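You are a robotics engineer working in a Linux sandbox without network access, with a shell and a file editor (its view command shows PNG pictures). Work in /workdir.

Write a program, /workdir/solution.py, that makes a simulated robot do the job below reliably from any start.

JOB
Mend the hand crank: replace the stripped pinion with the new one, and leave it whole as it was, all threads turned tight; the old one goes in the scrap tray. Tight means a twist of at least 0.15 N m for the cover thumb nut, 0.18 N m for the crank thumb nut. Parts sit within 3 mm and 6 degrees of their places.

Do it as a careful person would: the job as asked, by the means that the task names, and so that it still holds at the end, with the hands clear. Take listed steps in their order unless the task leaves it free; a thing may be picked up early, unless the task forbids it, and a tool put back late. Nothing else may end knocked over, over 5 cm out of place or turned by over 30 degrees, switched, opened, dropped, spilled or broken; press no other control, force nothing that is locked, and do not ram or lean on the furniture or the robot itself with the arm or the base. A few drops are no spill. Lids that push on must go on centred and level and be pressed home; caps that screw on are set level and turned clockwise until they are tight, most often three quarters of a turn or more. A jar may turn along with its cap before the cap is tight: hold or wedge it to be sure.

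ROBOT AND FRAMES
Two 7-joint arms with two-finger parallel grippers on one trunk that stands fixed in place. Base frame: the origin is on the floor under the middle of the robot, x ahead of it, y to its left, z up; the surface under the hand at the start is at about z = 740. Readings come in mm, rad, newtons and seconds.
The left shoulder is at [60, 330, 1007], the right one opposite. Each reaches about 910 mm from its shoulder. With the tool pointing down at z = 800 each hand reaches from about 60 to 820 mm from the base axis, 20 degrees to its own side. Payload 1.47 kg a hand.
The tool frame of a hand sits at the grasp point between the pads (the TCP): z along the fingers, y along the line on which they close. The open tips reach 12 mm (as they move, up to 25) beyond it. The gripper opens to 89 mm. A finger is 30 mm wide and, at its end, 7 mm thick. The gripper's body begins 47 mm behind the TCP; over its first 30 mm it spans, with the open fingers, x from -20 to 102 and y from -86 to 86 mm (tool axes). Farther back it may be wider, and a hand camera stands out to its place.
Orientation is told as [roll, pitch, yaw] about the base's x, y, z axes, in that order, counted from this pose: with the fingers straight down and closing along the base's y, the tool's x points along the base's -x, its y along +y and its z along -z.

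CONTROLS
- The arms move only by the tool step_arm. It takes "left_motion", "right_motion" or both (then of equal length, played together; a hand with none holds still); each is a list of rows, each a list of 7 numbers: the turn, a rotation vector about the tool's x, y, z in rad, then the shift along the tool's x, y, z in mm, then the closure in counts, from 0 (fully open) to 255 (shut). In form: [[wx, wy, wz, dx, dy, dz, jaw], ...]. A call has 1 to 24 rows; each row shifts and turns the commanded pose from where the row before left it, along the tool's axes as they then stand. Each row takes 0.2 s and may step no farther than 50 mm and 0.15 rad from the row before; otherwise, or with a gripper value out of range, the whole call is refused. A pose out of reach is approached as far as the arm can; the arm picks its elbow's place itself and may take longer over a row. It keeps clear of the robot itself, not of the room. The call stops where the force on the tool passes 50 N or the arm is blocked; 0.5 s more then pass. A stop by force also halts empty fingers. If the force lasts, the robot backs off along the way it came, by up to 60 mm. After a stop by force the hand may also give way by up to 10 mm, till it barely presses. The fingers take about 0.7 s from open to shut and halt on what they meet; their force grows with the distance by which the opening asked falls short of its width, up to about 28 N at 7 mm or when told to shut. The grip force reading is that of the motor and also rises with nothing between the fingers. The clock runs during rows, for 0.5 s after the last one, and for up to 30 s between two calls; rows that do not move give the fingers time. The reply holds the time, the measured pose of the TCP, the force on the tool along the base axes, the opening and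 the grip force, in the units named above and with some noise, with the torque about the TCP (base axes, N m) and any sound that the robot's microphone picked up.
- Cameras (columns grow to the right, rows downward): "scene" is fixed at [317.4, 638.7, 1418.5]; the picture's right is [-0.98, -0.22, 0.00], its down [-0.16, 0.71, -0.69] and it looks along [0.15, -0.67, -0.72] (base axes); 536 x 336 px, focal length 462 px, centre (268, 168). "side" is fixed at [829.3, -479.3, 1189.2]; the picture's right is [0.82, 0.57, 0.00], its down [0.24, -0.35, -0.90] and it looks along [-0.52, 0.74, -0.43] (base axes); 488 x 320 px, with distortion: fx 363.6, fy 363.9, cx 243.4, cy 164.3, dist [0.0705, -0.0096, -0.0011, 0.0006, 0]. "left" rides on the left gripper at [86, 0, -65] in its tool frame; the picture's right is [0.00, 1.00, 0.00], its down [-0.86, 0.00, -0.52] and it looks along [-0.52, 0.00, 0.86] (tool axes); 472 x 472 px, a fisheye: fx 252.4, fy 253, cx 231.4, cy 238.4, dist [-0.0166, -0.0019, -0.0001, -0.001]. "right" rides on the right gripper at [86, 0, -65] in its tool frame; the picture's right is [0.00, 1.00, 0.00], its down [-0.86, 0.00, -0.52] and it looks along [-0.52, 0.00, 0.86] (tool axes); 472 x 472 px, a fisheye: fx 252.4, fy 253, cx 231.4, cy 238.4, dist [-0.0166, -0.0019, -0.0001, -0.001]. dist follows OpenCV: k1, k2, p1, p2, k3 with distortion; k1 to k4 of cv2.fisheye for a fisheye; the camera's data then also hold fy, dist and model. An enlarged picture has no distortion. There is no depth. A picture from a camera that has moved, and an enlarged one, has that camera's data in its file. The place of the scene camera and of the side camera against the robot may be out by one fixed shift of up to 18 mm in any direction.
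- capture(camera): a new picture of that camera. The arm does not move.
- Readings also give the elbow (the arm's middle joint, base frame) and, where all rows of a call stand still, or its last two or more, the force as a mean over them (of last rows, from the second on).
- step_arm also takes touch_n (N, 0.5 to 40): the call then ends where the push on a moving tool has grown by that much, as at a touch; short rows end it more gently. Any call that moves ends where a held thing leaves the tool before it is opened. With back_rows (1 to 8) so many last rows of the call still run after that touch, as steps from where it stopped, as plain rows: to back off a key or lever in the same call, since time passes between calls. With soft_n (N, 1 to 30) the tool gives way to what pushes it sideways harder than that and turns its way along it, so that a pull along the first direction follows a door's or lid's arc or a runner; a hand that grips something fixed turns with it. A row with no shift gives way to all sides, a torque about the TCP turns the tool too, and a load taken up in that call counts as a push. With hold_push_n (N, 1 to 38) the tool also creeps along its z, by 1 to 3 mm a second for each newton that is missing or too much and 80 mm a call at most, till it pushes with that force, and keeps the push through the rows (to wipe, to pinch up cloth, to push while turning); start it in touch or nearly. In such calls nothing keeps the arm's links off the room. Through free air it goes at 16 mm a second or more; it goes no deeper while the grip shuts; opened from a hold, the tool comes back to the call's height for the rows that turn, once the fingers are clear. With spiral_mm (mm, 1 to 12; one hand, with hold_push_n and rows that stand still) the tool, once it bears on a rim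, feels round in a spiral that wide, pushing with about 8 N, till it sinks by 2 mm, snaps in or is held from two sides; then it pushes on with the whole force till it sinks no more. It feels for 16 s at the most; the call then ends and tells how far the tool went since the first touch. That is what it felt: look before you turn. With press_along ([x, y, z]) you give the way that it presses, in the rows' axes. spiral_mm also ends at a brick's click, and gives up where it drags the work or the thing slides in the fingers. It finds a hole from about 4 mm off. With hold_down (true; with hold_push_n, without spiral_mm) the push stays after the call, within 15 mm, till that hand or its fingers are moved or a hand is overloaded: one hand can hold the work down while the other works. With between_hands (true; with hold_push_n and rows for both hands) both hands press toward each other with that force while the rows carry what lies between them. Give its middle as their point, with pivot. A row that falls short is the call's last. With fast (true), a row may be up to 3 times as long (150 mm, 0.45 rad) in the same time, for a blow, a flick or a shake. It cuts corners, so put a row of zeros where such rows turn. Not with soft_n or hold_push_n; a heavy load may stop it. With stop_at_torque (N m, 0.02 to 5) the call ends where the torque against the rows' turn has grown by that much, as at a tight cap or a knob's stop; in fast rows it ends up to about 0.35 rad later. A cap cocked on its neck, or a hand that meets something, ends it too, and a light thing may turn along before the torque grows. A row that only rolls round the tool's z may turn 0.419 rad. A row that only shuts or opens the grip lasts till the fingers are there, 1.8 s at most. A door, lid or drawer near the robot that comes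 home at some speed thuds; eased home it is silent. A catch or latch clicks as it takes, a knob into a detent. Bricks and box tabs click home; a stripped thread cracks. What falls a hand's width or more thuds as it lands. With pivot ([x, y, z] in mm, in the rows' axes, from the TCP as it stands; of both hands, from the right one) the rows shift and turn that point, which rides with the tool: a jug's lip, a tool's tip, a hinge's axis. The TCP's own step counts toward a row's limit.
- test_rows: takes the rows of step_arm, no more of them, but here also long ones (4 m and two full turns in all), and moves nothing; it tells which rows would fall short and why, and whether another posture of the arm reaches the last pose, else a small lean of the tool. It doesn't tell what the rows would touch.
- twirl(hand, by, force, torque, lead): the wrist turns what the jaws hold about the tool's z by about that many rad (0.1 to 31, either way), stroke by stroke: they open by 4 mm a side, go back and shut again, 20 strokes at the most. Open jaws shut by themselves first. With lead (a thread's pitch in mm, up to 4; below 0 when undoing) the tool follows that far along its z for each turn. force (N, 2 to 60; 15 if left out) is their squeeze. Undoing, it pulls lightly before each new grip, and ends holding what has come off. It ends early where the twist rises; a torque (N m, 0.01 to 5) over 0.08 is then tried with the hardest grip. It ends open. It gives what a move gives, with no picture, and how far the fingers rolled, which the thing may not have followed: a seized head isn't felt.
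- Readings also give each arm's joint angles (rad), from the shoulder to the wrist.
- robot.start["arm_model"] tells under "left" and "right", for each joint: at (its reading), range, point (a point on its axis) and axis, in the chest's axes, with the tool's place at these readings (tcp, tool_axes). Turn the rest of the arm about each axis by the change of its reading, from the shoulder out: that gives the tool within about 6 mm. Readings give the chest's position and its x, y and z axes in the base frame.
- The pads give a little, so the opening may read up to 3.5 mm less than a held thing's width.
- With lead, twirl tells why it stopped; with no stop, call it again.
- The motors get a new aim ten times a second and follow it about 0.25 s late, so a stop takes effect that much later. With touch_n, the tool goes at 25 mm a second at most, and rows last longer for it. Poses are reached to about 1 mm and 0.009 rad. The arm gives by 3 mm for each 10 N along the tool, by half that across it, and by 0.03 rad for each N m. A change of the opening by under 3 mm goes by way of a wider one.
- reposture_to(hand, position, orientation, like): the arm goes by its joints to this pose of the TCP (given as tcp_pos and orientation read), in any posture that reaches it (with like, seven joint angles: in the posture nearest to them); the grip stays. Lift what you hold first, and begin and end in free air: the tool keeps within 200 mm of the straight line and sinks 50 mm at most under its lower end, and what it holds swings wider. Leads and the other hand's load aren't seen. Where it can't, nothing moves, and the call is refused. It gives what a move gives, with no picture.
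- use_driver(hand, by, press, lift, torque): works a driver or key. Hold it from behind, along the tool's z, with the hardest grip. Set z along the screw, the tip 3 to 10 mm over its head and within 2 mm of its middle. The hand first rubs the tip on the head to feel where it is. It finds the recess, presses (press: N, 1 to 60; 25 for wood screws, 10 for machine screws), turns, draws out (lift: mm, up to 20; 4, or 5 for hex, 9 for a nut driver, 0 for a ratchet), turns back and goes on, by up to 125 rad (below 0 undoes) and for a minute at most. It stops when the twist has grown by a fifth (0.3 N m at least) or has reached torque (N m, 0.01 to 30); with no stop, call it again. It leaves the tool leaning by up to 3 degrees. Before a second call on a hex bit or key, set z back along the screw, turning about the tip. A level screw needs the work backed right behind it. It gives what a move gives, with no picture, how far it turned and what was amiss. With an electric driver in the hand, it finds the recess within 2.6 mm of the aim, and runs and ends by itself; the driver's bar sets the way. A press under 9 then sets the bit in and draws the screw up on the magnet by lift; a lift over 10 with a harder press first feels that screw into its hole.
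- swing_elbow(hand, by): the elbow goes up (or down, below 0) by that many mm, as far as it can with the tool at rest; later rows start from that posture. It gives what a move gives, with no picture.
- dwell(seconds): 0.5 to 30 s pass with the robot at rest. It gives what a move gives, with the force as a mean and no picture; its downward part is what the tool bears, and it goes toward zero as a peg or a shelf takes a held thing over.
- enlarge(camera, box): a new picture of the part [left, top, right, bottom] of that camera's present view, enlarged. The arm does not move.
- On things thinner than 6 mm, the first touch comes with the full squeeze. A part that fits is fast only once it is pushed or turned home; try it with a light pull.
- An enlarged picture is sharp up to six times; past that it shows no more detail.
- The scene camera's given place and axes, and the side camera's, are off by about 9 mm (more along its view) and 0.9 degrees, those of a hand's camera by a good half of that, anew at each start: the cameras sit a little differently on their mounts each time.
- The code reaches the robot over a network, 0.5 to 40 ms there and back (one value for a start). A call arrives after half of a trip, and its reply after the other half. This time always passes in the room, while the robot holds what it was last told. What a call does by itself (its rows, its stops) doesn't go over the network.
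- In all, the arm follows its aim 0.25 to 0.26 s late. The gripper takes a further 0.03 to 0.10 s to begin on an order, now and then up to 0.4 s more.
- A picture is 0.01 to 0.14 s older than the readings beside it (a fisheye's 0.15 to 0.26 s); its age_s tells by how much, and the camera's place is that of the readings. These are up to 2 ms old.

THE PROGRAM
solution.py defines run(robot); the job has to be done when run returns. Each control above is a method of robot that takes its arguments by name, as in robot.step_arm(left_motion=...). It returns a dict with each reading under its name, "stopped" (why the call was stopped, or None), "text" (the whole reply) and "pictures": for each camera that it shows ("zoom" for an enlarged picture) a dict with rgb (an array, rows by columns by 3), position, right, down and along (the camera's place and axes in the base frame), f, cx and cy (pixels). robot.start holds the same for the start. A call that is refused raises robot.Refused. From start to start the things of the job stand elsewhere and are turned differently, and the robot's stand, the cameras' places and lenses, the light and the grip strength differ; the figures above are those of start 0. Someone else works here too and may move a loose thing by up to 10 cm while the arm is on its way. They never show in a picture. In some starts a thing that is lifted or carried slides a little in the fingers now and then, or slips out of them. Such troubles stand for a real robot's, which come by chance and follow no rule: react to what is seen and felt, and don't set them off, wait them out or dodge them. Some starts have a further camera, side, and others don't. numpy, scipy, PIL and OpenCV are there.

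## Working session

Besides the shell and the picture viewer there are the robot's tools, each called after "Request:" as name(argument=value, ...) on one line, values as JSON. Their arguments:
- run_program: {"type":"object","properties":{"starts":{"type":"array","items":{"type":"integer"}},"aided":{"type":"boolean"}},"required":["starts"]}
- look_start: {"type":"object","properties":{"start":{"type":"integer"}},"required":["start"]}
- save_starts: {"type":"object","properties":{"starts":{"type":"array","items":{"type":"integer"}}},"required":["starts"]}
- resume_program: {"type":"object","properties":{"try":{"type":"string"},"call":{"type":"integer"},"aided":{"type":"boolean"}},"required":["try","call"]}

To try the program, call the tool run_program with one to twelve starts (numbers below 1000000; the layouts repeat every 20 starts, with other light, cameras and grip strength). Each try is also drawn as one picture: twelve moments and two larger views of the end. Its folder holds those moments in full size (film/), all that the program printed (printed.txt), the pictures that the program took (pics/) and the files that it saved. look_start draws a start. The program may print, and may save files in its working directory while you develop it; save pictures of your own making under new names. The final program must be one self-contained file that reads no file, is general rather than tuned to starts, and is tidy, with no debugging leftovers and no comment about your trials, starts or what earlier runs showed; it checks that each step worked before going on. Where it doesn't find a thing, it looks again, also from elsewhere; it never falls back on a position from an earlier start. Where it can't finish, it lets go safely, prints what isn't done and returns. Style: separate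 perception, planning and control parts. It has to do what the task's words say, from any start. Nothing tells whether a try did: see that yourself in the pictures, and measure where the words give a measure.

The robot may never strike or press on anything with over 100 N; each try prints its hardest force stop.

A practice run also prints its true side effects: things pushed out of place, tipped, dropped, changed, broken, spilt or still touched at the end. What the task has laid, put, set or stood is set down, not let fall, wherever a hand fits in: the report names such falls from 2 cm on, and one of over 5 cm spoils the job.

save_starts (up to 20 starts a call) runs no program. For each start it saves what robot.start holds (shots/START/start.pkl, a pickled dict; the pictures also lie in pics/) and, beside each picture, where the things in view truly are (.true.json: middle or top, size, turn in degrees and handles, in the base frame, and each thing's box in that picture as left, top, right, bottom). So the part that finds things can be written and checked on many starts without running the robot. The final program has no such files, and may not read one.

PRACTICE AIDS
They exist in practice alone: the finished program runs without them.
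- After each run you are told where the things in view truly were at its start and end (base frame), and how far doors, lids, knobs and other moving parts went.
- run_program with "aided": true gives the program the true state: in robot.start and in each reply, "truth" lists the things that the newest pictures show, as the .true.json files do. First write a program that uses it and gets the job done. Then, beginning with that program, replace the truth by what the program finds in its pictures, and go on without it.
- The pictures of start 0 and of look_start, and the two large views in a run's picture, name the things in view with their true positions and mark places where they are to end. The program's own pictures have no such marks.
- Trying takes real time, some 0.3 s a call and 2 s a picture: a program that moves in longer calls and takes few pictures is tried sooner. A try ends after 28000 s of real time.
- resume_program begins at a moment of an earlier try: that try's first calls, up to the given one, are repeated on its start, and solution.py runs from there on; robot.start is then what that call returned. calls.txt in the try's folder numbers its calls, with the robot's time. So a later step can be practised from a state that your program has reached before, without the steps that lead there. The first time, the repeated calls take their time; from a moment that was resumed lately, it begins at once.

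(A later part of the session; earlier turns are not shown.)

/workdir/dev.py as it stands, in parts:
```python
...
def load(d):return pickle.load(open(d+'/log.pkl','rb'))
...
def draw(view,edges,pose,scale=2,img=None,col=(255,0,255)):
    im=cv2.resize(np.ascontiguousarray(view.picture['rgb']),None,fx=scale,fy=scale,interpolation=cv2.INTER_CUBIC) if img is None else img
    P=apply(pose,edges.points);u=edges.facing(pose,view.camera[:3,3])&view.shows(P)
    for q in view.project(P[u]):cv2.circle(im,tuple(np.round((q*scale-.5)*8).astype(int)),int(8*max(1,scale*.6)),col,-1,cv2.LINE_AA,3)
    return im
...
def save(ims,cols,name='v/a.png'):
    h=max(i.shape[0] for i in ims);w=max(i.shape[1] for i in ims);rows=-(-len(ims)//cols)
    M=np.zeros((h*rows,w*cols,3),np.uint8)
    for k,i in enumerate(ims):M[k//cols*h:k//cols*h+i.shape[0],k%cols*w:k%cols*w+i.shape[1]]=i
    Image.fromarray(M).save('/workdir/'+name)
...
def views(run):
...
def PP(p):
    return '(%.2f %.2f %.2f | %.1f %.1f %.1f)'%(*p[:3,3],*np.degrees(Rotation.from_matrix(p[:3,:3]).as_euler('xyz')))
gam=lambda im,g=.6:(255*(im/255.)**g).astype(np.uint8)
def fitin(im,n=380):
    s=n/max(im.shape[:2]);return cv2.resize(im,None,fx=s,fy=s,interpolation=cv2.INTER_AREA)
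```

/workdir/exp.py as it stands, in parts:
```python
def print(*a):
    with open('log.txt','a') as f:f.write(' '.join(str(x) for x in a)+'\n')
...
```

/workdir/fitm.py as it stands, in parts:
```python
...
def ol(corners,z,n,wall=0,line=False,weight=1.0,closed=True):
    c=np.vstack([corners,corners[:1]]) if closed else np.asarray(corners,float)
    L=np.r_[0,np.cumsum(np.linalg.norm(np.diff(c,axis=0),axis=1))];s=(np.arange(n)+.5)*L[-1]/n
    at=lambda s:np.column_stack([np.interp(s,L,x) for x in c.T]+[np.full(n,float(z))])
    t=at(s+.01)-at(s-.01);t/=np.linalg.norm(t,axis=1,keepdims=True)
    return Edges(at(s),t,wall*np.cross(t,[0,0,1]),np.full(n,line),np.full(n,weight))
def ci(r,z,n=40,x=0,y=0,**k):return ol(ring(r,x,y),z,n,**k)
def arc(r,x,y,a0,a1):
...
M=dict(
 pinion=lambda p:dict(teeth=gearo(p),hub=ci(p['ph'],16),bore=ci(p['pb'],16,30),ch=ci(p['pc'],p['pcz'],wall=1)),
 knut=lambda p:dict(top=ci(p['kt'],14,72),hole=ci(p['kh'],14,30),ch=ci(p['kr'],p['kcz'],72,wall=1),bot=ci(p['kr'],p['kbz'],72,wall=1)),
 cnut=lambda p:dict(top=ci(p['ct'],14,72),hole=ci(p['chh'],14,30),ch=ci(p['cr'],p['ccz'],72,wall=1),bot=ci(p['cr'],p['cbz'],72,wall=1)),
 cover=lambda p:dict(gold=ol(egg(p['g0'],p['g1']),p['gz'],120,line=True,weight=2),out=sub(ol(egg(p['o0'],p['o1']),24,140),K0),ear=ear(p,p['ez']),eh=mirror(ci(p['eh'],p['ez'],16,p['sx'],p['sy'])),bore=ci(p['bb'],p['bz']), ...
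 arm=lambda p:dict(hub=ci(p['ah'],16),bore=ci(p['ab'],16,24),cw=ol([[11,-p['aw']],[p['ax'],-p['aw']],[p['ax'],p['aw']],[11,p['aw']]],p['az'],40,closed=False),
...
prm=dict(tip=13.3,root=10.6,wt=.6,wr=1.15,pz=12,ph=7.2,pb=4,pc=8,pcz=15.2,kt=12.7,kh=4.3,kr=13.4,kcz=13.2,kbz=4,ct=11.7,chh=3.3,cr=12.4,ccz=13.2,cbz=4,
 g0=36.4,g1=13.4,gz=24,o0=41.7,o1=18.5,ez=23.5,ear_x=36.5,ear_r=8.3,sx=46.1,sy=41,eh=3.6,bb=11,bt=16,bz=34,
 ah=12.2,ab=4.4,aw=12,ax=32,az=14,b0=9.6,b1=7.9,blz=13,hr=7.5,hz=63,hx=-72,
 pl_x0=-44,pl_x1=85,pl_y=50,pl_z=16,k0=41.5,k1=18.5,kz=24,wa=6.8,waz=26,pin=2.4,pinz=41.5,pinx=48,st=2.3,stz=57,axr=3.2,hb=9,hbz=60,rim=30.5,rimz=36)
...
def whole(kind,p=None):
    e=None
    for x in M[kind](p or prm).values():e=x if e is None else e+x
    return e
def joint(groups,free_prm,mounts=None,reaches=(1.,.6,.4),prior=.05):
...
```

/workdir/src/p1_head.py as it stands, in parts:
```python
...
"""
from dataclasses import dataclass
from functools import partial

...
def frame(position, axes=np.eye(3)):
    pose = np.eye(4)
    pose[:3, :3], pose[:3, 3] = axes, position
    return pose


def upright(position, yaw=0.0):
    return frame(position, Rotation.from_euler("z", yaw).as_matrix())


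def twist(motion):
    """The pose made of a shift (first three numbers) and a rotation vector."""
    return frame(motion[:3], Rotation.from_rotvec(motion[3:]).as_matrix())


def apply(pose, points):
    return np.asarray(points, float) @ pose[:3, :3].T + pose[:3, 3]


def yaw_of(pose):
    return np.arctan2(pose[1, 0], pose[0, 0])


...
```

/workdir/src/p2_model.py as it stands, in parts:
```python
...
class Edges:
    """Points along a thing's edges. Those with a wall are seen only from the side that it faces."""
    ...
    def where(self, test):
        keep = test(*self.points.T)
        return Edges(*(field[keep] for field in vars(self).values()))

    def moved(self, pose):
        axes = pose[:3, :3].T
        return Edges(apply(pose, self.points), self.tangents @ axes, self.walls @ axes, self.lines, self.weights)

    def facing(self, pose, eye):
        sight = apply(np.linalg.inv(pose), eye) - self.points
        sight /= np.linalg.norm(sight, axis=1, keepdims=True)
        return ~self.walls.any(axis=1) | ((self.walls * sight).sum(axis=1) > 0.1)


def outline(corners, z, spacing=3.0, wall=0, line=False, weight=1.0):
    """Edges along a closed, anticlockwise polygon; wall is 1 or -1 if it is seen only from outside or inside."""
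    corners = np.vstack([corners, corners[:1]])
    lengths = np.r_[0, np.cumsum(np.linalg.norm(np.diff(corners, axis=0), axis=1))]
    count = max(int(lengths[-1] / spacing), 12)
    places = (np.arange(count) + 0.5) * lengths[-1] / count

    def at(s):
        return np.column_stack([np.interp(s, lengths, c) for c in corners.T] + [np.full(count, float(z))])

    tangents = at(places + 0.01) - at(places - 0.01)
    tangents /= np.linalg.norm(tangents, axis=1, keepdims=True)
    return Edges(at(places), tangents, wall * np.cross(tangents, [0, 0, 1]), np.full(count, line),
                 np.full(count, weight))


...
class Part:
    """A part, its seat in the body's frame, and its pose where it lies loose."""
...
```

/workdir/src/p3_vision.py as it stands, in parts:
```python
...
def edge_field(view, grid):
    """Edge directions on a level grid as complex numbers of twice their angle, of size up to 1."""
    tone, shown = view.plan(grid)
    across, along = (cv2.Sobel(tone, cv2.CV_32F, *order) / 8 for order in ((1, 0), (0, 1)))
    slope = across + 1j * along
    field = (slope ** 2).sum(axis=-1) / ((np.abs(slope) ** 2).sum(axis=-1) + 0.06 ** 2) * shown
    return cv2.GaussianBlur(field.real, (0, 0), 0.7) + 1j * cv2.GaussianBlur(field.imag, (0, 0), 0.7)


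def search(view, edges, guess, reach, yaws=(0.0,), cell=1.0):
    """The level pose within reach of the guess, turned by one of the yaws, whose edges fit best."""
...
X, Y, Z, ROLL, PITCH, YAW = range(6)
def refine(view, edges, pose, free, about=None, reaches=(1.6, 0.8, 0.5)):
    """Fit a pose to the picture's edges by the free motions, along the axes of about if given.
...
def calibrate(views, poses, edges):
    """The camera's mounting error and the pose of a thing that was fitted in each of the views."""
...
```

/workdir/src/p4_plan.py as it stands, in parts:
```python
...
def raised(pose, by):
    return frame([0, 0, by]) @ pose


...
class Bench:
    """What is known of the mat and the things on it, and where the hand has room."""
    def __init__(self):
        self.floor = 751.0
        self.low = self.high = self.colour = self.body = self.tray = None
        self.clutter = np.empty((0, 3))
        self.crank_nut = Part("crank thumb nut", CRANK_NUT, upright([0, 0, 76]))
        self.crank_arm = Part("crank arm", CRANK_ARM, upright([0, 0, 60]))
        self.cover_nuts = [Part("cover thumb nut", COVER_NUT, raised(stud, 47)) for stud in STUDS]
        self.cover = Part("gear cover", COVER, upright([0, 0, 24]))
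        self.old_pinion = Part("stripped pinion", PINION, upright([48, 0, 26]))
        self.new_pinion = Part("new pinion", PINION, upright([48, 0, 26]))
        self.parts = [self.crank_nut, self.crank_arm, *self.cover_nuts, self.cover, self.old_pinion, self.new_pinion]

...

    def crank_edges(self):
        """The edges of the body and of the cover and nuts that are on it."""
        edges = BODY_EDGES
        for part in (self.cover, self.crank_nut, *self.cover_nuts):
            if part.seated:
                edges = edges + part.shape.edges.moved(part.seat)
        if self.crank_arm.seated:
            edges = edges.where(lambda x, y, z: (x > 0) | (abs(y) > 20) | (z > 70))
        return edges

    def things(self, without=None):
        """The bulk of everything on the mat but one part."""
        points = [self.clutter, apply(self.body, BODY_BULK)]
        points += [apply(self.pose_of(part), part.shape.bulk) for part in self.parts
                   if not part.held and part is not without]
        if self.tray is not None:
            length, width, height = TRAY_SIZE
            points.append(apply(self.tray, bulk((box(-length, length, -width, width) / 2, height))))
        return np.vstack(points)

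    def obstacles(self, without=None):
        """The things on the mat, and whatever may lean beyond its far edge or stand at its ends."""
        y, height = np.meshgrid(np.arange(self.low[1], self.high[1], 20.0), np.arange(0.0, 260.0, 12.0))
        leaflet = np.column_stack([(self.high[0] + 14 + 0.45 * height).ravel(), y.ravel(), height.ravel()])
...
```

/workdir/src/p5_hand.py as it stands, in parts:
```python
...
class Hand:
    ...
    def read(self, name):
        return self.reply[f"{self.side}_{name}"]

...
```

View /workdir/v/a.png

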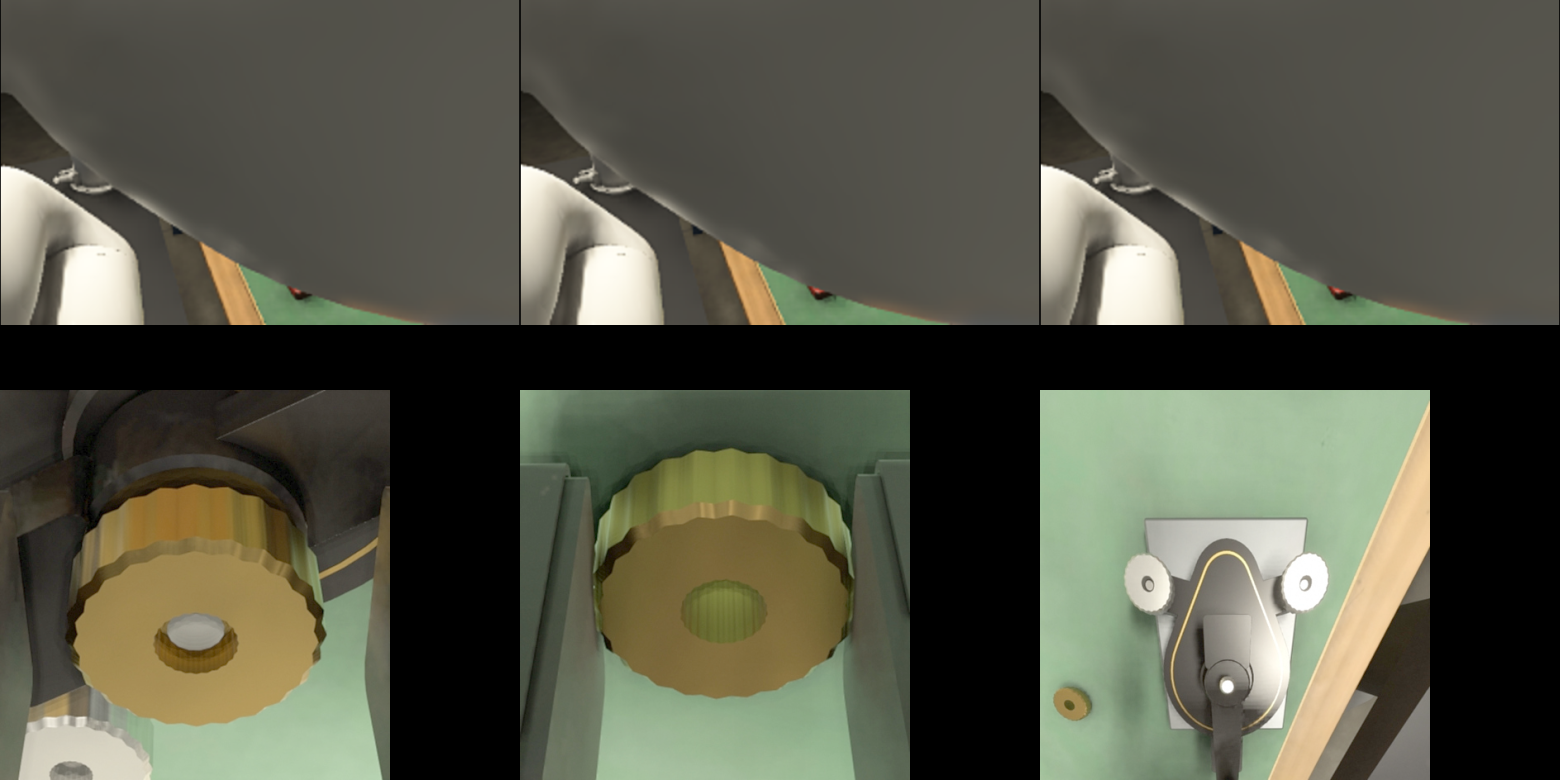

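```bash
cd /workdir && cp prm1.pkl prm.pkl && python3 - <<'E'
s=open('src/p2_model.py').read()
a=s.index('def outline(');b=s.index('TRAY_SIZE')
new='''def trace(corners, z, spacing=2.0, wall=False, line=False, weight=1.0):
    """Edges along a chain of corners at height z; with wall, they are seen only from its right."""
    corners = np.asarray(corners, float)
    lengths = np.r_[0, np.cumsum(np.linalg.norm(np.diff(corners, axis=0), axis=1))]
    count = max(round(lengths[-1] / spacing), 1)
    places = (np.arange(count) + 0.5) * lengths[-1] / count

    def at(s):
        return np.column_stack([np.interp(s, lengths, c) for c in corners.T] + [np.full(count, float(z))])

    tangents = at(places + 0.01) - at(places - 0.01)
    tangents /= np.linalg.norm(tangents, axis=1, keepdims=True)
    return Edges(at(places), tangents, wall * np.cross(tangents, [0, 0, 1]), np.full(count, line),
                 np.full(count, weight))


def arc(radius, x=0.0, y=0.0, first=0.0, last=360.0):
    angles = np.radians(np.linspace(first, last, 121))
    return np.column_stack([x + radius * np.cos(angles), y + radius * np.sin(angles)])


def box(x0, x1, y0, y1):
    return np.array([[x0, y0], [x1, y0], [x1, y1], [x0, y1], [x0, y0]], float)


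def circle(radius, z, x=0.0, y=0.0, **kind):
    return trace(arc(radius, x, y), z, min(0.3 * radius, 1.5), **kind)


def casing(inset=0.0):
    """The outline that the cover and the casting under it share, without the ears."""
    corners = np.vstack([arc(18.9 - inset, 48, 0, -61.4, 61.4), arc(41.9 - inset, 0, 0, 61.4, 298.6)])
    return np.vstack([corners, corners[:1]])


def casing_edges(z):
    ear = trace(np.vstack([[50.4, 23.5], arc(8.5, 46, 41, -13.7, 166.3), [35.1, 32.3]]), z)
    return trace(casing(), z).where(lambda x, y, _: (x < 30) | (x > 52)) + ear.paired()


def pinion_edges():
    corners = arc(1)[0] * [[10.7], [13.33], [13.33], [10.7]] + np.array([[0, -1.16], [0, -0.6], [0, 0.6], [0, 1.16]])
    corners = np.vstack([corners, apply(upright([0, 0, 0], np.pi / 9), [10.7, -1.16, 0])[:2]])
    tooth = reduce(Edges.__add__, (trace(corners[k:k + 2], 12, 3.0) for k in range(4)))
    teeth = reduce(Edges.__add__, (tooth.moved(upright([0, 0, 0], k * np.pi / 9)) for k in range(18)))
    return teeth + circle(7, 16) + circle(4, 16) + circle(8.05, 15.1, wall=True)


def nut_edges(radius, bore):
    return (circle(radius - 0.87, 14) + circle(bore, 14, weight=2.0)
            + circle(radius, 12.8, wall=True) + circle(radius, 4.8, wall=True))


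def bulk(*slabs):
    """Points round the tops of some slabs, each an outline and a height: what the hand keeps clear of."""
    return np.vstack([trace(corners, z, 5.0).points for corners, z in slabs])


@dataclass(eq=False)
class Shape:
    """A kind of part. Its origin is at the foot of its bore, and x points from the axle to the pinion."""
    edges: Edges
    bulk: np.ndarray
    width: float  # between the fingers
    grip: np.ndarray  # the hand's pose when it holds the part
    period: float  # the turn after which it fits again, 0 if it is round
    entry: float  # how far over its seat it begins to slide on
    lead: float = 0.0  # of its thread
    torque: float = 0.0  # to which it is turned
    stance: np.ndarray = field(default_factory=lambda: np.eye(4))  # how it rests on the mat

    @property
    def radius(self):
        return np.hypot(*self.bulk[:, :2].T).max()

    @property
    def height(self):
        return self.bulk[:, 2].max()


STUDS = (upright([46, 41, 0]), upright([46, -41, 0]))

CRANK_NUT = Shape(nut_edges(13.15, 4.26), bulk((arc(13.5), 14)),
                  width=26.7, grip=upright([0, 0, 29]), period=0, entry=12, lead=1.25, torque=0.28)
COVER_NUT = Shape(nut_edges(12.15, 3.27), bulk((arc(12.5), 14)),
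                  width=24.7, grip=upright([0, 0, 29]), period=0, entry=11, lead=1.0, torque=0.25)
PINION = Shape(pinion_edges(), bulk((arc(13.3), 16)),
               width=23.8, grip=upright([5, 0, 29]), period=np.pi / 9, entry=16)
COVER = Shape(trace(casing(5.45), 23.3, line=True, weight=2.0) + casing_edges(23)
              + circle(3.5, 23, 46, 41).paired() + circle(10.75, 34),
              bulk((casing(), 23), (arc(17), 34), (arc(9, 46, 41), 23), (arc(9, 46, -41), 23)),
              width=34.0, grip=upright([0, 0, 50.5]), period=2 * np.pi, entry=36)
CRANK_ARM = Shape(trace([[11, -11.9], [31.9, -11.9], [31.9, 11.9], [11, 11.9]], 16, 1.5) + circle(12, 16)
                  + circle(4.25, 16) + trace([[-14, 9.56], [-60, 8.3]], 12).paired() + circle(8, 61.2, -71.9),
                  bulk((box(-82, 32, -13, 13), 16), (arc(10, -72), 63)),
                  width=26.0, grip=upright([12, 0, 28]), period=2 * np.pi, entry=28,
                  stance=twist([0, 0, 0.8, 0, -0.075, 0]))

PLATE_EDGES = trace(box(-43.7, 83.7, -49.8, 49.8), 15.2, 3.0).where(lambda x, y, z: (x > -43) | (abs(y) > 25))
AXLE_EDGES = circle(3, 88)
STUD_EDGES = circle(2, 58, 46, 41).paired()
HUB_EDGES = circle(8.8, 60)
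PIN_EDGES = circle(2.45, 42, 48) + circle(7.05, 26, 48).where(lambda x, y, z: x > 44)
GEARBOX_EDGES = casing_edges(24).where(lambda x, y, z: x > -5) + circle(30.9, 36)
BODY_BULK = bulk((box(-44, 84, -50, 50), 16), (box(-83, -44, -15, 15), 24), (arc(38), 36), (arc(10), 60),
                 (arc(4), 88), (arc(3, 48), 42), (arc(5, 46, 41), 58), (arc(5, 46, -41), 58))
'''
s=s[:a]+new+s[b:]
s=s.replace('''    def facing(self, pose, eye):''','''    def paired(self):
        """These edges and their mirror image across the x axis."""
        return self + self.moved(np.diag([1.0, -1, 1, 1]))

    def facing(self, pose, eye):''').replace("for field in vars(self).values()","for values in vars(self).values()").replace("field[keep]","values[keep]")
s=s.replace("""    corners = arc(1)[0] * [[10.7], [13.33], [13.33], [10.7]] + np.array([[0, -1.16], [0, -0.6], [0, 0.6], [0, 1.16]])
    corners = np.vstack([corners, apply(upright([0, 0, 0], np.pi / 9), [10.7, -1.16, 0])[:2]])
""","""    corners = [[10.65, -1.16], [13.3, -0.6], [13.3, 0.6], [10.65, 1.16], [10.4, 2.55]]
""")
open('src/p2_model.py','w').write(s)
s=open('src/p1_head.py').read()
s=s.replace('from dataclasses import dataclass\nfrom functools import partial','from dataclasses import dataclass, field\nfrom functools import partial, reduce')
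open('src/p1_head.py','w').write(s)
s=open('src/p3_vision.py').read()
s=s.replace("""    field = (slope ** 2).sum(axis=-1) / ((np.abs(slope) ** 2).sum(axis=-1) + 0.06 ** 2) * shown
    return cv2.GaussianBlur(field.real, (0, 0), 0.7) + 1j * cv2.GaussianBlur(field.imag, (0, 0), 0.7)""","""    edges = (slope ** 2).sum(axis=-1) / ((np.abs(slope) ** 2).sum(axis=-1) + 0.06 ** 2) * shown
    return cv2.GaussianBlur(edges.real, (0, 0), 0.7) + 1j * cv2.GaussianBlur(edges.imag, (0, 0), 0.7)""")
open('src/p3_vision.py','w').write(s)
s=open('src/p4_plan.py').read()
a=s.index('    def crank_edges');b=s.index('    def things')
s=s[:a]+'''    def crank_edges(self):
        """The edges that the body and the parts on it show from above."""
        edges = PLATE_EDGES + AXLE_EDGES + STUD_EDGES
        if not self.crank_arm.seated:
            edges += HUB_EDGES
        if self.cover.seated:
            cover = COVER.edges.moved(self.cover.seat).where(lambda x, y, z: z < 50)
            for nut in self.cover_nuts:
                if nut.seated:
                    cover = cover.where(lambda x, y, z: np.hypot(x - nut.seat[0, 3], y - nut.seat[1, 3]) > 16)
            edges += cover
        else:
            edges += GEARBOX_EDGES
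            if not (self.old_pinion.seated or self.new_pinion.seated):
                edges += PIN_EDGES
        if self.crank_arm.seated:
            edges = edges.where(lambda x, y, z: (x > 0) | (abs(y) > 20) | (z > 70))
        for nut in (self.crank_nut, *self.cover_nuts):
            if nut.seated:
                edges += nut.shape.edges.moved(nut.seat).where(lambda x, y, z: z > nut.seat[2, 3] + 13.5)
        return edges

'''+s[b:]
s=s.replace('''        self.new_pinion = Part("new pinion", PINION, upright([48, 0, 26]))''','''        self.new_pinion = Part("new pinion", PINION, upright([48, 0, 26]), loose=upright([0, 0, 0]))''')
s=s.replace("self.floor = 751.0","self.floor = 752.0")
open('src/p4_plan.py','w').write(s)
E
cat > e1.py <<'E'
exec(open('/workdir/dev.py').read())
def bench_at(v):
    b=Bench();b.body=v.d['body'];b.floor=v.d['floor']
    for p,l in zip(b.parts,v.d['loose']):p.loose=l
    if b.new_pinion.loose is None and v.step<7:b.new_pinion.loose=np.eye(4)
    return b
def recal(V):
    vs=[v for v in V.values() if v.tag.endswith('calibrate')];b=bench_at(vs[0]);E=b.crank_edges();ps=[];qs=[]
    for v in vs:
        p=max((search(v,E,raised(b.body,dz),18,np.radians([-4,-2,0,2,4])) for dz in(-8,0,8)),key=lambda f:f[1])[0]
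        p=refine(v,E,p,(X,Y,Z,YAW),reaches=(2.,1.2))[0];p,q=refine(v,E,p,range(6));ps.append(p);qs.append(q)
    m,p,q=calibrate(vs,ps,E)
    for v in V.values():v.mount=m
    return m,p,q,qs
if __name__=='__main__':
  C={}
  for r in sorted(glob.glob('runs/017*')):
    r=r[5:];V=views(r);m,p,q,qs=recal(V);C[r]=(m,p);print(r,PP(m),PP(p),round(q,2),np.round(qs,2))
    o=[]
    for i,v in V.items():
        if v.tag.endswith('measure_crank'):
            b=bench_at(v);E=b.crank_edges();g=search(v,E,p,14,np.radians(np.arange(-9,10,1.5)))[0];g,q=refine(v,E,g,(X,Y,YAW));d=np.linalg.inv(p)@g
            o.append('s%d f%d %.1f %.1f %.1f° q%.2f'%(v.step,v.picture['f'],d[0,3],d[1,3],np.degrees(yaw_of(d)),q))
    print('   ',' | '.join(o[:8]))
  pickle.dump(C,open('cal17.pkl','wb'))
E
time python3 e1.py
```

```text
017_start1 (-0.67 3.04 4.00 | 0.4 0.2 0.4) (344.26 103.33 749.94 | 0.0 0.0 -73.9) 0.85 [0.85 0.8  0.91 0.93 0.82]
    s1 f282 0.1 -0.2 -0.0° q0.82 | s2 f289 -0.3 0.2 0.2° q0.80 | s3 f285 -0.3 -0.1 0.2° q0.81 | s4 f294 -0.3 0.4 0.3° q0.78 | s5 f259 -0.4 0.8 0.4° q0.81 | s6 f257 -0.3 0.5 0.3° q0.78
017_start13 (-0.40 -1.66 7.42 | -0.1 0.1 0.1) (414.55 16.55 751.04 | 0.0 0.0 -64.0) 0.78 [0.76 0.73 0.83 0.87 0.83]
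    s1 f269 -0.0 -0.3 -0.0° q0.81 | s2 f257 0.2 0.2 0.0° q0.76 | s3 f272 0.2 0.1 0.0° q0.80 | s4 f281 0.1 0.4 0.1° q0.79 | s5 f148 -0.0 -0.0 0.3° q0.83 | s6 f148 0.2 0.9 0.0° q0.73
017_start19 (-0.95 -1.26 0.42 | 0.0 0.7 0.0) (560.18 -6.78 750.61 | 0.0 0.0 -94.1) 0.85 [0.83 0.81 0.9  0.91 0.89]
    s1 f313 -0.1 -0.1 -0.0° q0.90 | s2 f358 0.3 0.1 -0.0° q0.92 | s3 f313 0.1 0.0 -0.0° q0.89 | s4 f268 0.6 0.4 0.0° q0.89 | s5 f315 0.8 0.6 0.2° q0.89 | s6 f306 1.0 0.4 0.1° q0.87
017_start2 (3.89 0.20 0.13 | -0.0 -0.1 0.1) (497.58 214.79 751.03 | 0.0 0.0 -114.4) 0.82 [0.86 0.75 0.84 0.84 0.87]
    s1 f280 -0.1 -0.0 -0.0° q0.83 | s2 f274 0.0 -0.3 -0.0° q0.84 | s3 f285 -0.2 -0.2 -0.0° q0.85 | s4 f287 0.1 -0.0 -0.1° q0.84 | s5 f155 0.4 -0.1 0.1° q0.90 | s6 f242 0.3 0.0 0.0° q0.83
017_start3 (-1.53 -1.54 10.74 | 0.1 -0.1 -0.1) (489.83 310.36 751.04 | 0.0 0.0 -114.8) 0.83 [0.87 0.79 0.9  0.8  0.87]
    s1 f151 -0.0 -0.1 0.0° q0.88 | s2 f255 0.1 -0.4 0.1° q0.86 | s3 f110 -0.3 -0.6 0.1° q0.89 | s4 f151 0.2 -0.7 0.1° q0.87 | s5 f110 0.1 -0.9 0.0° q0.91 | s6 f149 0.3 -1.1 0.1° q0.88 | s7 f110 0.3 -0.7 0.1° q0.87 | s7 f110 0.4 -1.0 0.2° q0.85
017_start4 (-2.00 0.51 8.16 | -0.4 0.2 0.0) (641.43 98.36 751.09 | 0.0 0.0 -75.8) 0.78 [0.83 0.72 0.84 0.78 0.79]
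    s1 f110 -0.6 -0.2 0.1° q0.80 | s2 f284 -0.3 -0.2 0.1° q0.82 | s3 f110 -0.3 -0.1 0.2° q0.82 | s4 f110 -0.1 0.1 0.1° q0.82 | s5 f159 0.2 -0.2 0.2° q0.80 | s6 f251 -0.1 0.1 0.2° q0.72 | s7 f255 0.1 -0.2 0.2° q0.77 | s7 f254 0.1 0.1 0.1° q0.78
017_start5 (0.46 -1.36 8.17 | -0.1 -0.4 0.6) (540.73 149.68 750.66 | 0.0 0.0 -122.2) 0.85 [0.87 0.81 0.89 0.87 0.88]
    s1 f280 0.0 -0.1 -0.0° q0.89 | s2 f247 -0.1 0.1 -0.0° q0.88 | s3 f290 -0.1 -0.1 0.0° q0.87 | s4 f289 -0.3 -0.4 -0.0° q0.89 | s5 f110 -0.6 -0.6 -0.0° q0.92 | s6 f110 -0.5 -0.4 -0.1° q0.90 | s7 f110 -0.6 -0.7 0.1° q0.90 | s7 f110 -0.8 -0.7 -0.2° q0.91
017_start9 (-3.80 -1.16 2.29 | 0.5 0.2 -0.1) (490.01 313.91 750.42 | 0.0 0.0 -121.1) 0.9 [0.9  0.87 0.92 0.87 0.92]
    s1 f155 -0.1 -0.0 0.0° q0.89 | s2 f260 0.2 -0.2 0.1° q0.91 | s3 f110 -0.1 -0.2 0.1° q0.92 | s4 f154 0.1 -0.5 0.2° q0.90 | s5 f148 -0.1 -1.0 0.1° q0.90 | s6 f110 -0.2 -0.9 0.1° q0.90
real	1m27.573s
user	1m28.890s
sys	0m1.100s
```

```bash
cd /workdir && cat > e2.py <<'E'
exec(open('/workdir/e1.py').read().split("if __name__")[0])
C=pickle.load(open('cal17.pkl','rb'))
SH={1:0,2:1,3:2,4:3,5:4,6:5,7:6}
def f3(d):
    e=np.degrees(Rotation.from_matrix(d[:3,:3]).as_euler('xyz'));return '%.1f %.1f %.1f/%.1f %.1f'%(*d[:3,3],e[1],e[2])
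for r,(m,p) in C.items():
    V=views(r);body=p;print(r)
    out={}
    for i,v in V.items():
        v.mount=m
        if v.step==0:continue
        b=bench_at(v);part=b.parts[SH[v.step]];sh=part.shape
        if v.tag.endswith('measure_crank'):
            E=b.crank_edges();g=search(v,E,body,14,np.radians(np.arange(-3,4,1.5)))[0];body,q=refine(v,E,g,(X,Y,YAW))
        if v.tag.endswith('reach_for/spot') and v.step<7:
            seat=body@part.seat;g=seat if sh.period else upright(seat[:3,3],yaw_of(v.hand))
            g1,q=refine(v,sh.edges,g,(X,Y,Z,PITCH,YAW) if sh.period else (X,Y,Z,PITCH),v.hand,(1.6,.8,.5,.4))
            d=np.linalg.inv(upright(seat[:3,3],yaw_of(v.hand)))@g1
            out.setdefault(v.step,[]).append('seat '+f3(d)+' q%.2f'%q)
        if v.tag.endswith('check_hold') and len(out.get(v.step,[]))<2:
            g=v.hand@v.d['hold'];g=max((search(v,sh.edges,raised(g,dz),4,(0,),.5) for dz in(-6,-3,0,3)),key=lambda f:f[1])[0]
            g1,q=refine(v,sh.edges,g,(X,Y,Z,PITCH,YAW) if sh.period else (X,Y,Z,PITCH),v.hand,(1.6,.8,.5,.4))
            out.setdefault(v.step,[]).append('hold '+f3(np.linalg.inv(v.hand)@g1)+' q%.2f'%q+' bottom %.1f'%(g1[2,3]-p[2,3]))
    for k,o in out.items():print('  ',k,' | '.join(o))
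E
time python3 e2.py
```

```text
017_start1
   1 seat -0.3 0.0 0.4/0.1 0.0 q1.00 | hold 1.0 -0.4 -34.4/-0.8 0.0 q1.00 bottom 1.0
   2 seat 0.5 -0.5 0.5/-3.4 -0.1 q0.76 | hold -12.0 0.2 -26.9/-2.0 -0.4 q0.89 bottom 0.4
   3 seat 0.3 -0.2 0.6/0.4 0.0 q0.97 | hold 1.4 -0.5 -31.8/-0.1 -0.0 q1.00 bottom 0.6
   4 seat 0.5 -0.0 0.7/0.2 -0.0 q0.98 | hold 1.0 -0.4 -31.9/-0.0 -0.0 q0.98 bottom 0.7
   5 seat -0.3 -0.5 -0.1/0.1 -0.0 q0.87 | hold 0.2 0.1 -50.3/0.3 -0.5 q0.97 bottom 4.7
   6 seat 0.1 -0.3 0.2/0.0 -0.1 q0.81 | hold -5.6 -0.6 -29.6/0.1 0.3 q0.81 bottom 5.5
017_start13
   1 seat -0.3 -0.1 0.0/-0.1 0.0 q0.97 | hold 0.0 -0.1 -30.3/-0.4 0.0 q0.98 bottom 0.4
   2 seat 1.2 -0.0 0.4/-4.1 -0.1 q0.67 | hold -12.9 0.3 -26.4/-2.9 -0.3 q0.86 bottom 0.2
   3 seat 0.1 -0.2 0.3/-0.0 0.0 q0.96 | hold 0.3 -0.2 -32.0/-0.2 0.0 q0.96 bottom 0.6
   4 seat 0.9 0.1 0.5/-0.4 0.0 q0.96 | hold -0.0 -0.4 -32.1/-0.4 0.0 q0.98 bottom 0.5
   5 seat -0.0 0.0 -0.2/0.1 0.0 q0.83 | hold 0.6 0.1 -50.6/0.0 0.2 q0.98 bottom 0.6
   6 seat 0.3 -0.2 0.3/-0.1 -0.0 q0.82
017_start19
   1 seat 0.1 -0.0 0.5/0.4 0.0 q0.96 | hold 0.7 0.0 -31.3/-0.2 -0.0 q0.99 bottom 0.7
   2 seat 4.0 -0.0 2.6/-5.2 -0.1 q0.71 | hold -12.0 0.1 -26.6/-0.9 -0.2 q0.91 bottom 0.2
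   3 seat 0.4 -0.0 0.9/0.2 -0.0 q0.96 | hold -0.2 0.3 -31.9/0.3 0.0 q0.99 bottom 0.7
   4 seat 0.4 -0.0 0.9/0.1 -0.0 q0.98 | hold -0.8 -0.1 -31.9/0.2 0.0 q0.98 bottom 0.8
   5 seat 0.0 -0.2 -0.0/0.1 0.1 q0.88 | hold 0.1 0.1 -50.7/0.1 0.0 q0.98 bottom 0.5
   6 seat -0.2 0.1 0.2/0.1 0.3 q0.84 | hold -3.7 0.4 -28.5/0.1 0.6 q0.81 bottom 4.8
017_start2
   1 seat 0.2 -0.5 0.0/-0.0 0.0 q0.96 | hold 0.0 -0.3 -31.4/-0.2 -0.0 q0.96 bottom 0.4
   2 seat 1.9 -0.3 0.9/-4.7 -0.1 q0.73 | hold -12.2 -0.3 -26.4/-0.9 -0.0 q0.84 bottom -0.0
   3 seat 0.2 -0.1 0.2/-0.0 -0.0 q0.97 | hold 0.8 -0.4 -32.9/-0.2 -0.0 q0.98 bottom 0.6
   4 seat 0.6 -0.4 0.6/-0.2 0.0 q0.96 | hold 0.7 -0.7 -32.6/-0.1 -0.0 q0.98 bottom 0.4
   5 seat -0.2 -0.2 -0.2/0.1 -0.1 q0.82 | hold -0.1 -0.2 -51.4/-0.1 -0.3 q0.95 bottom 1.6
   6 seat 0.2 -0.5 0.0/-0.1 -0.0 q0.84 | hold -5.1 0.2 -29.2/0.5 -0.5 q0.82 bottom 5.2
017_start3
   1 seat 0.0 0.5 -0.1/0.2 0.0 q0.95 | hold 1.2 0.6 -32.2/-0.4 0.0 q0.99 bottom 0.4
   2 seat 2.1 0.1 1.0/-4.4 -0.4 q0.74 | hold -11.7 0.3 -26.3/-2.3 0.1 q0.77 bottom 1.3
   3 seat 0.6 0.8 0.5/-0.1 -0.0 q0.96 | hold 1.1 0.5 -33.0/-0.0 0.0 q0.98 bottom 0.4
   4 seat 0.4 0.4 0.6/-0.1 0.0 q0.98 | hold -0.1 0.4 -31.9/-0.1 -0.0 q0.98 bottom 0.1
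   5 seat 0.0 0.0 -0.2/0.2 -0.2 q0.83 | hold 0.0 0.2 -51.3/0.0 0.0 q0.96 bottom 0.1
   6 seat 0.2 0.8 0.1/-0.1 -0.4 q0.85 | hold -5.0 -0.1 -30.0/-0.2 -0.1 q0.84 bottom 4.2
   7 hold -4.9 0.7 -30.4/-0.1 77.9 q0.91 bottom 53.8 | hold -4.8 0.3 -32.8/0.2 76.6 q0.90 bottom 52.0
017_start4
   1 seat -0.6 0.5 -0.3/0.1 0.0 q0.96 | hold 1.5 0.0 -31.0/-0.1 0.0 q0.96 bottom 0.1
   2 seat 3.2 0.1 1.3/-5.1 0.1 q0.72 | hold -12.6 -0.8 -26.8/-3.3 0.1 q0.93 bottom 1.2
   3 seat 0.5 0.1 0.2/-0.1 0.0 q0.97 | hold 0.6 0.2 -33.3/-0.3 -0.0 q0.98 bottom 0.4
   4 seat 0.4 0.0 0.5/-0.3 -0.0 q0.95 | hold 0.0 -0.1 -32.4/-0.0 0.0 q0.97 bottom 0.1
   5 seat 0.1 0.1 -0.5/0.2 -0.1 q0.82 | hold 0.7 -0.3 -49.9/0.1 0.1 q0.93 bottom -0.1
   6 seat 0.3 -0.5 -0.1/0.1 -0.3 q0.81 | hold -6.0 -0.1 -28.7/0.4 -0.2 q0.81 bottom 4.2
   7 hold -4.4 -0.5 -30.4/-0.2 -99.6 q0.93 bottom 55.9 | hold -4.7 -0.6 -30.7/-0.2 -99.7 q0.92 bottom 56.8
017_start5
   1 seat -0.1 0.2 0.0/0.3 0.0 q0.99 | hold 0.9 0.1 -31.4/-0.1 -0.0 q0.99 bottom 0.8
   2 seat 0.7 -0.4 0.4/-3.7 -0.0 q0.78 | hold -12.0 -0.1 -27.1/-2.5 -0.1 q0.87 bottom 1.4
   3 seat 0.4 -0.2 0.6/0.0 0.0 q0.98 | hold 1.0 0.1 -32.9/-0.1 0.0 q0.98 bottom 0.4
   4 seat 0.3 -0.2 0.6/0.0 -0.0 q0.97 | hold 1.2 0.1 -32.9/-0.1 -0.0 q0.99 bottom 0.5
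   5 seat 0.1 0.3 -0.1/0.1 -0.1 q0.85 | hold -1.1 -0.4 -51.2/1.5 0.3 q0.96 bottom 2.2
   6 seat -0.2 0.2 0.0/0.0 0.0 q0.87 | hold -6.5 -0.4 -29.7/0.2 0.2 q0.82 bottom 5.7
   7 hold -6.2 0.3 -29.3/-0.2 120.1 q0.89 bottom 80.1 | hold -6.2 0.4 -28.9/-0.1 120.2 q0.91 bottom 81.0
017_start9
   1 seat 0.3 0.2 -0.1/-0.0 0.0 q0.97 | hold 0.3 0.3 -32.1/-0.1 -0.0 q0.98 bottom 0.2
   2 seat 1.8 -0.1 0.7/-4.0 0.0 q0.77 | hold -12.4 -0.8 -27.3/-2.4 0.2 q0.81 bottom 1.3
   3 seat 0.7 0.0 0.1/-0.0 0.0 q0.98 | hold 0.3 0.2 -32.3/0.5 -0.0 q0.97 bottom 0.3
   4 seat 0.3 -0.2 0.2/0.0 0.0 q0.98 | hold 1.2 0.3 -32.6/-0.1 -0.0 q0.99 bottom 0.3
   5 seat -0.2 0.0 -0.2/0.0 -0.3 q0.88 | hold -0.7 -0.6 -50.6/0.5 0.3 q0.98 bottom -0.3
   6 seat 0.3 -0.0 -0.2/0.0 -0.1 q0.85 | hold -4.9 -0.5 -29.5/0.1 0.2 q0.81 bottom 4.5
real	0m59.172s
user	0m57.232s
sys	0m0.995s
```

```bash
cd /workdir && cat > f2.py <<'E'
exec(open('/workdir/fitm.py').read())
V=views('018_start5')
m=twist([0.48,-0.88,7.41,*np.radians([-.1,-.4,.6])])
prm.update(fr=6,fz=12.5,cz=1,hubz=1,h1r=10,h1z=45)
a0=M['arm']
M['arm']=lambda p:dict(a0(p),foot=ol(arc(p['fr'],p['hx'],0,-80,80),p['fz'],16,closed=False,wall=1),
   cwb=ol([[p['ax'],-10],[p['ax'],10]],p['cz'],14,closed=False,wall=1)+ol([[13,-p['aw']],[30,-p['aw']]],p['cz'],12,closed=False,wall=1)+ol([[30,p['aw']],[13,p['aw']]],p['cz'],12,closed=False,wall=1))
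vs=[v for v in V.values() if v.tag.startswith('arm')]
pose=frame([534.32,291.35,752.73],Rotation.from_euler('xyz',[0,-4.3,-121.9],degrees=True).as_matrix())
G=[dict(kind='arm',views=vs,pose=pose,free=(X,Y,Z,PITCH,YAW),about=pose[:3,:3])]
for v in vs:v.mount=m
best=None
joint(G,['fr','fz','cz'],None,(3,2,1,.6,.4))
print(PP(G[0]['pose']))
ims=[]
for i in (50,51,59,60):
    v=V[i];v.picture['rgb']=gam(v.picture['rgb'],.5);ims.append(fitin(draw(v,whole('arm'),G[0]['pose'],2),500))
C=pickle.load(open('cal17.pkl','rb'))
for r in('017_start5','017_start4'):
    v=views(r)[17];v.mount=C[r][0];g=v.hand@v.d['hold'];g,q=refine(v,whole('arm'),g,(X,Y,Z,PITCH,YAW),v.hand,(2,1.6,.8,.5,.4));print(PP(np.linalg.inv(v.hand)@g),q)
    v.picture['rgb']=gam(v.picture['rgb'],.45);ims.append(fitin(draw(v,whole('arm'),g,4)[:1100,400:1500],500))
save(ims,3)
E
python3 f2.py
```

```text
Traceback (most recent call last):
  File "/workdir/f2.py", line 13, in <module>
    joint(G,['fr','fz','cz'],None,(3,2,1,.6,.4))
    ~~~~~^^^^^^^^^^^^^^^^^^^^^^^^^^^^^^^^^^^^^^^
  File "<string>", line 57, in joint
  File "/workdir/f2.py", line 6, in <lambda>
    M['arm']=lambda p:dict(a0(p),foot=ol(arc(p['fr'],p['hx'],0,-80,80),p['fz'],16,closed=False,wall=1),
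                           ~~^^^
  File "<string>", line 35, in <lambda>
  File "<string>", line 10, in ci
NameError: name 'ring' is not defined. Did you mean: 'print'?
```

View /workdir/v/a.png

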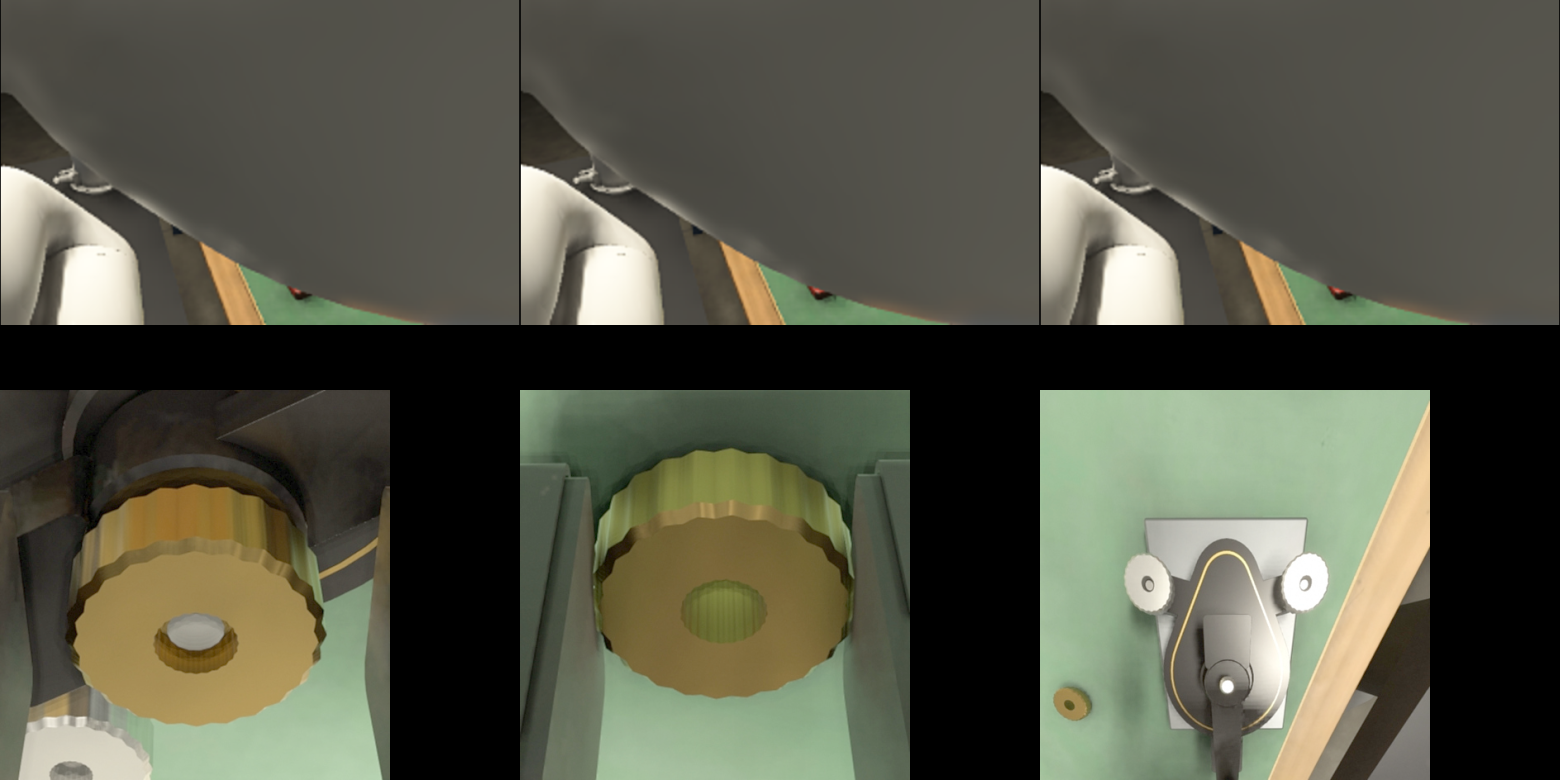

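```bash
cd /workdir && sed -i 's/^def ci(r,z,n=40,x=0,y=0,\*\*k):return ol(ring(r,x,y),z,n,\*\*k)/def ci(r,z,n=40,x=0,y=0,**k):a=np.linspace(0,2*np.pi,180,endpoint=False);return ol(np.c_[x+r*np.cos(a),y+r*np.sin(a)],z,n,**k)/' fitm.py && python3 f2.py
```

```text
arm {'hub': (0.1, 309), 'bore': (0.089, 186), 'cw': (0.091, 305), 'blade': (0.075, 317), 'handle': (0.044, 178), 'foot': (0.068, 55), 'cwb': (0.138, 64)}
{'fr': 6.24, 'fz': 12.84, 'cz': 4.99}
(534.35 291.32 752.68 | -0.0 -4.3 -121.8)
(-11.99 -0.12 -27.06 | 0.1 -3.1 -0.0) 0.8505747126436781
(-12.40 -0.75 -26.73 | -0.0 -3.6 0.1) 0.8103448275862069
```

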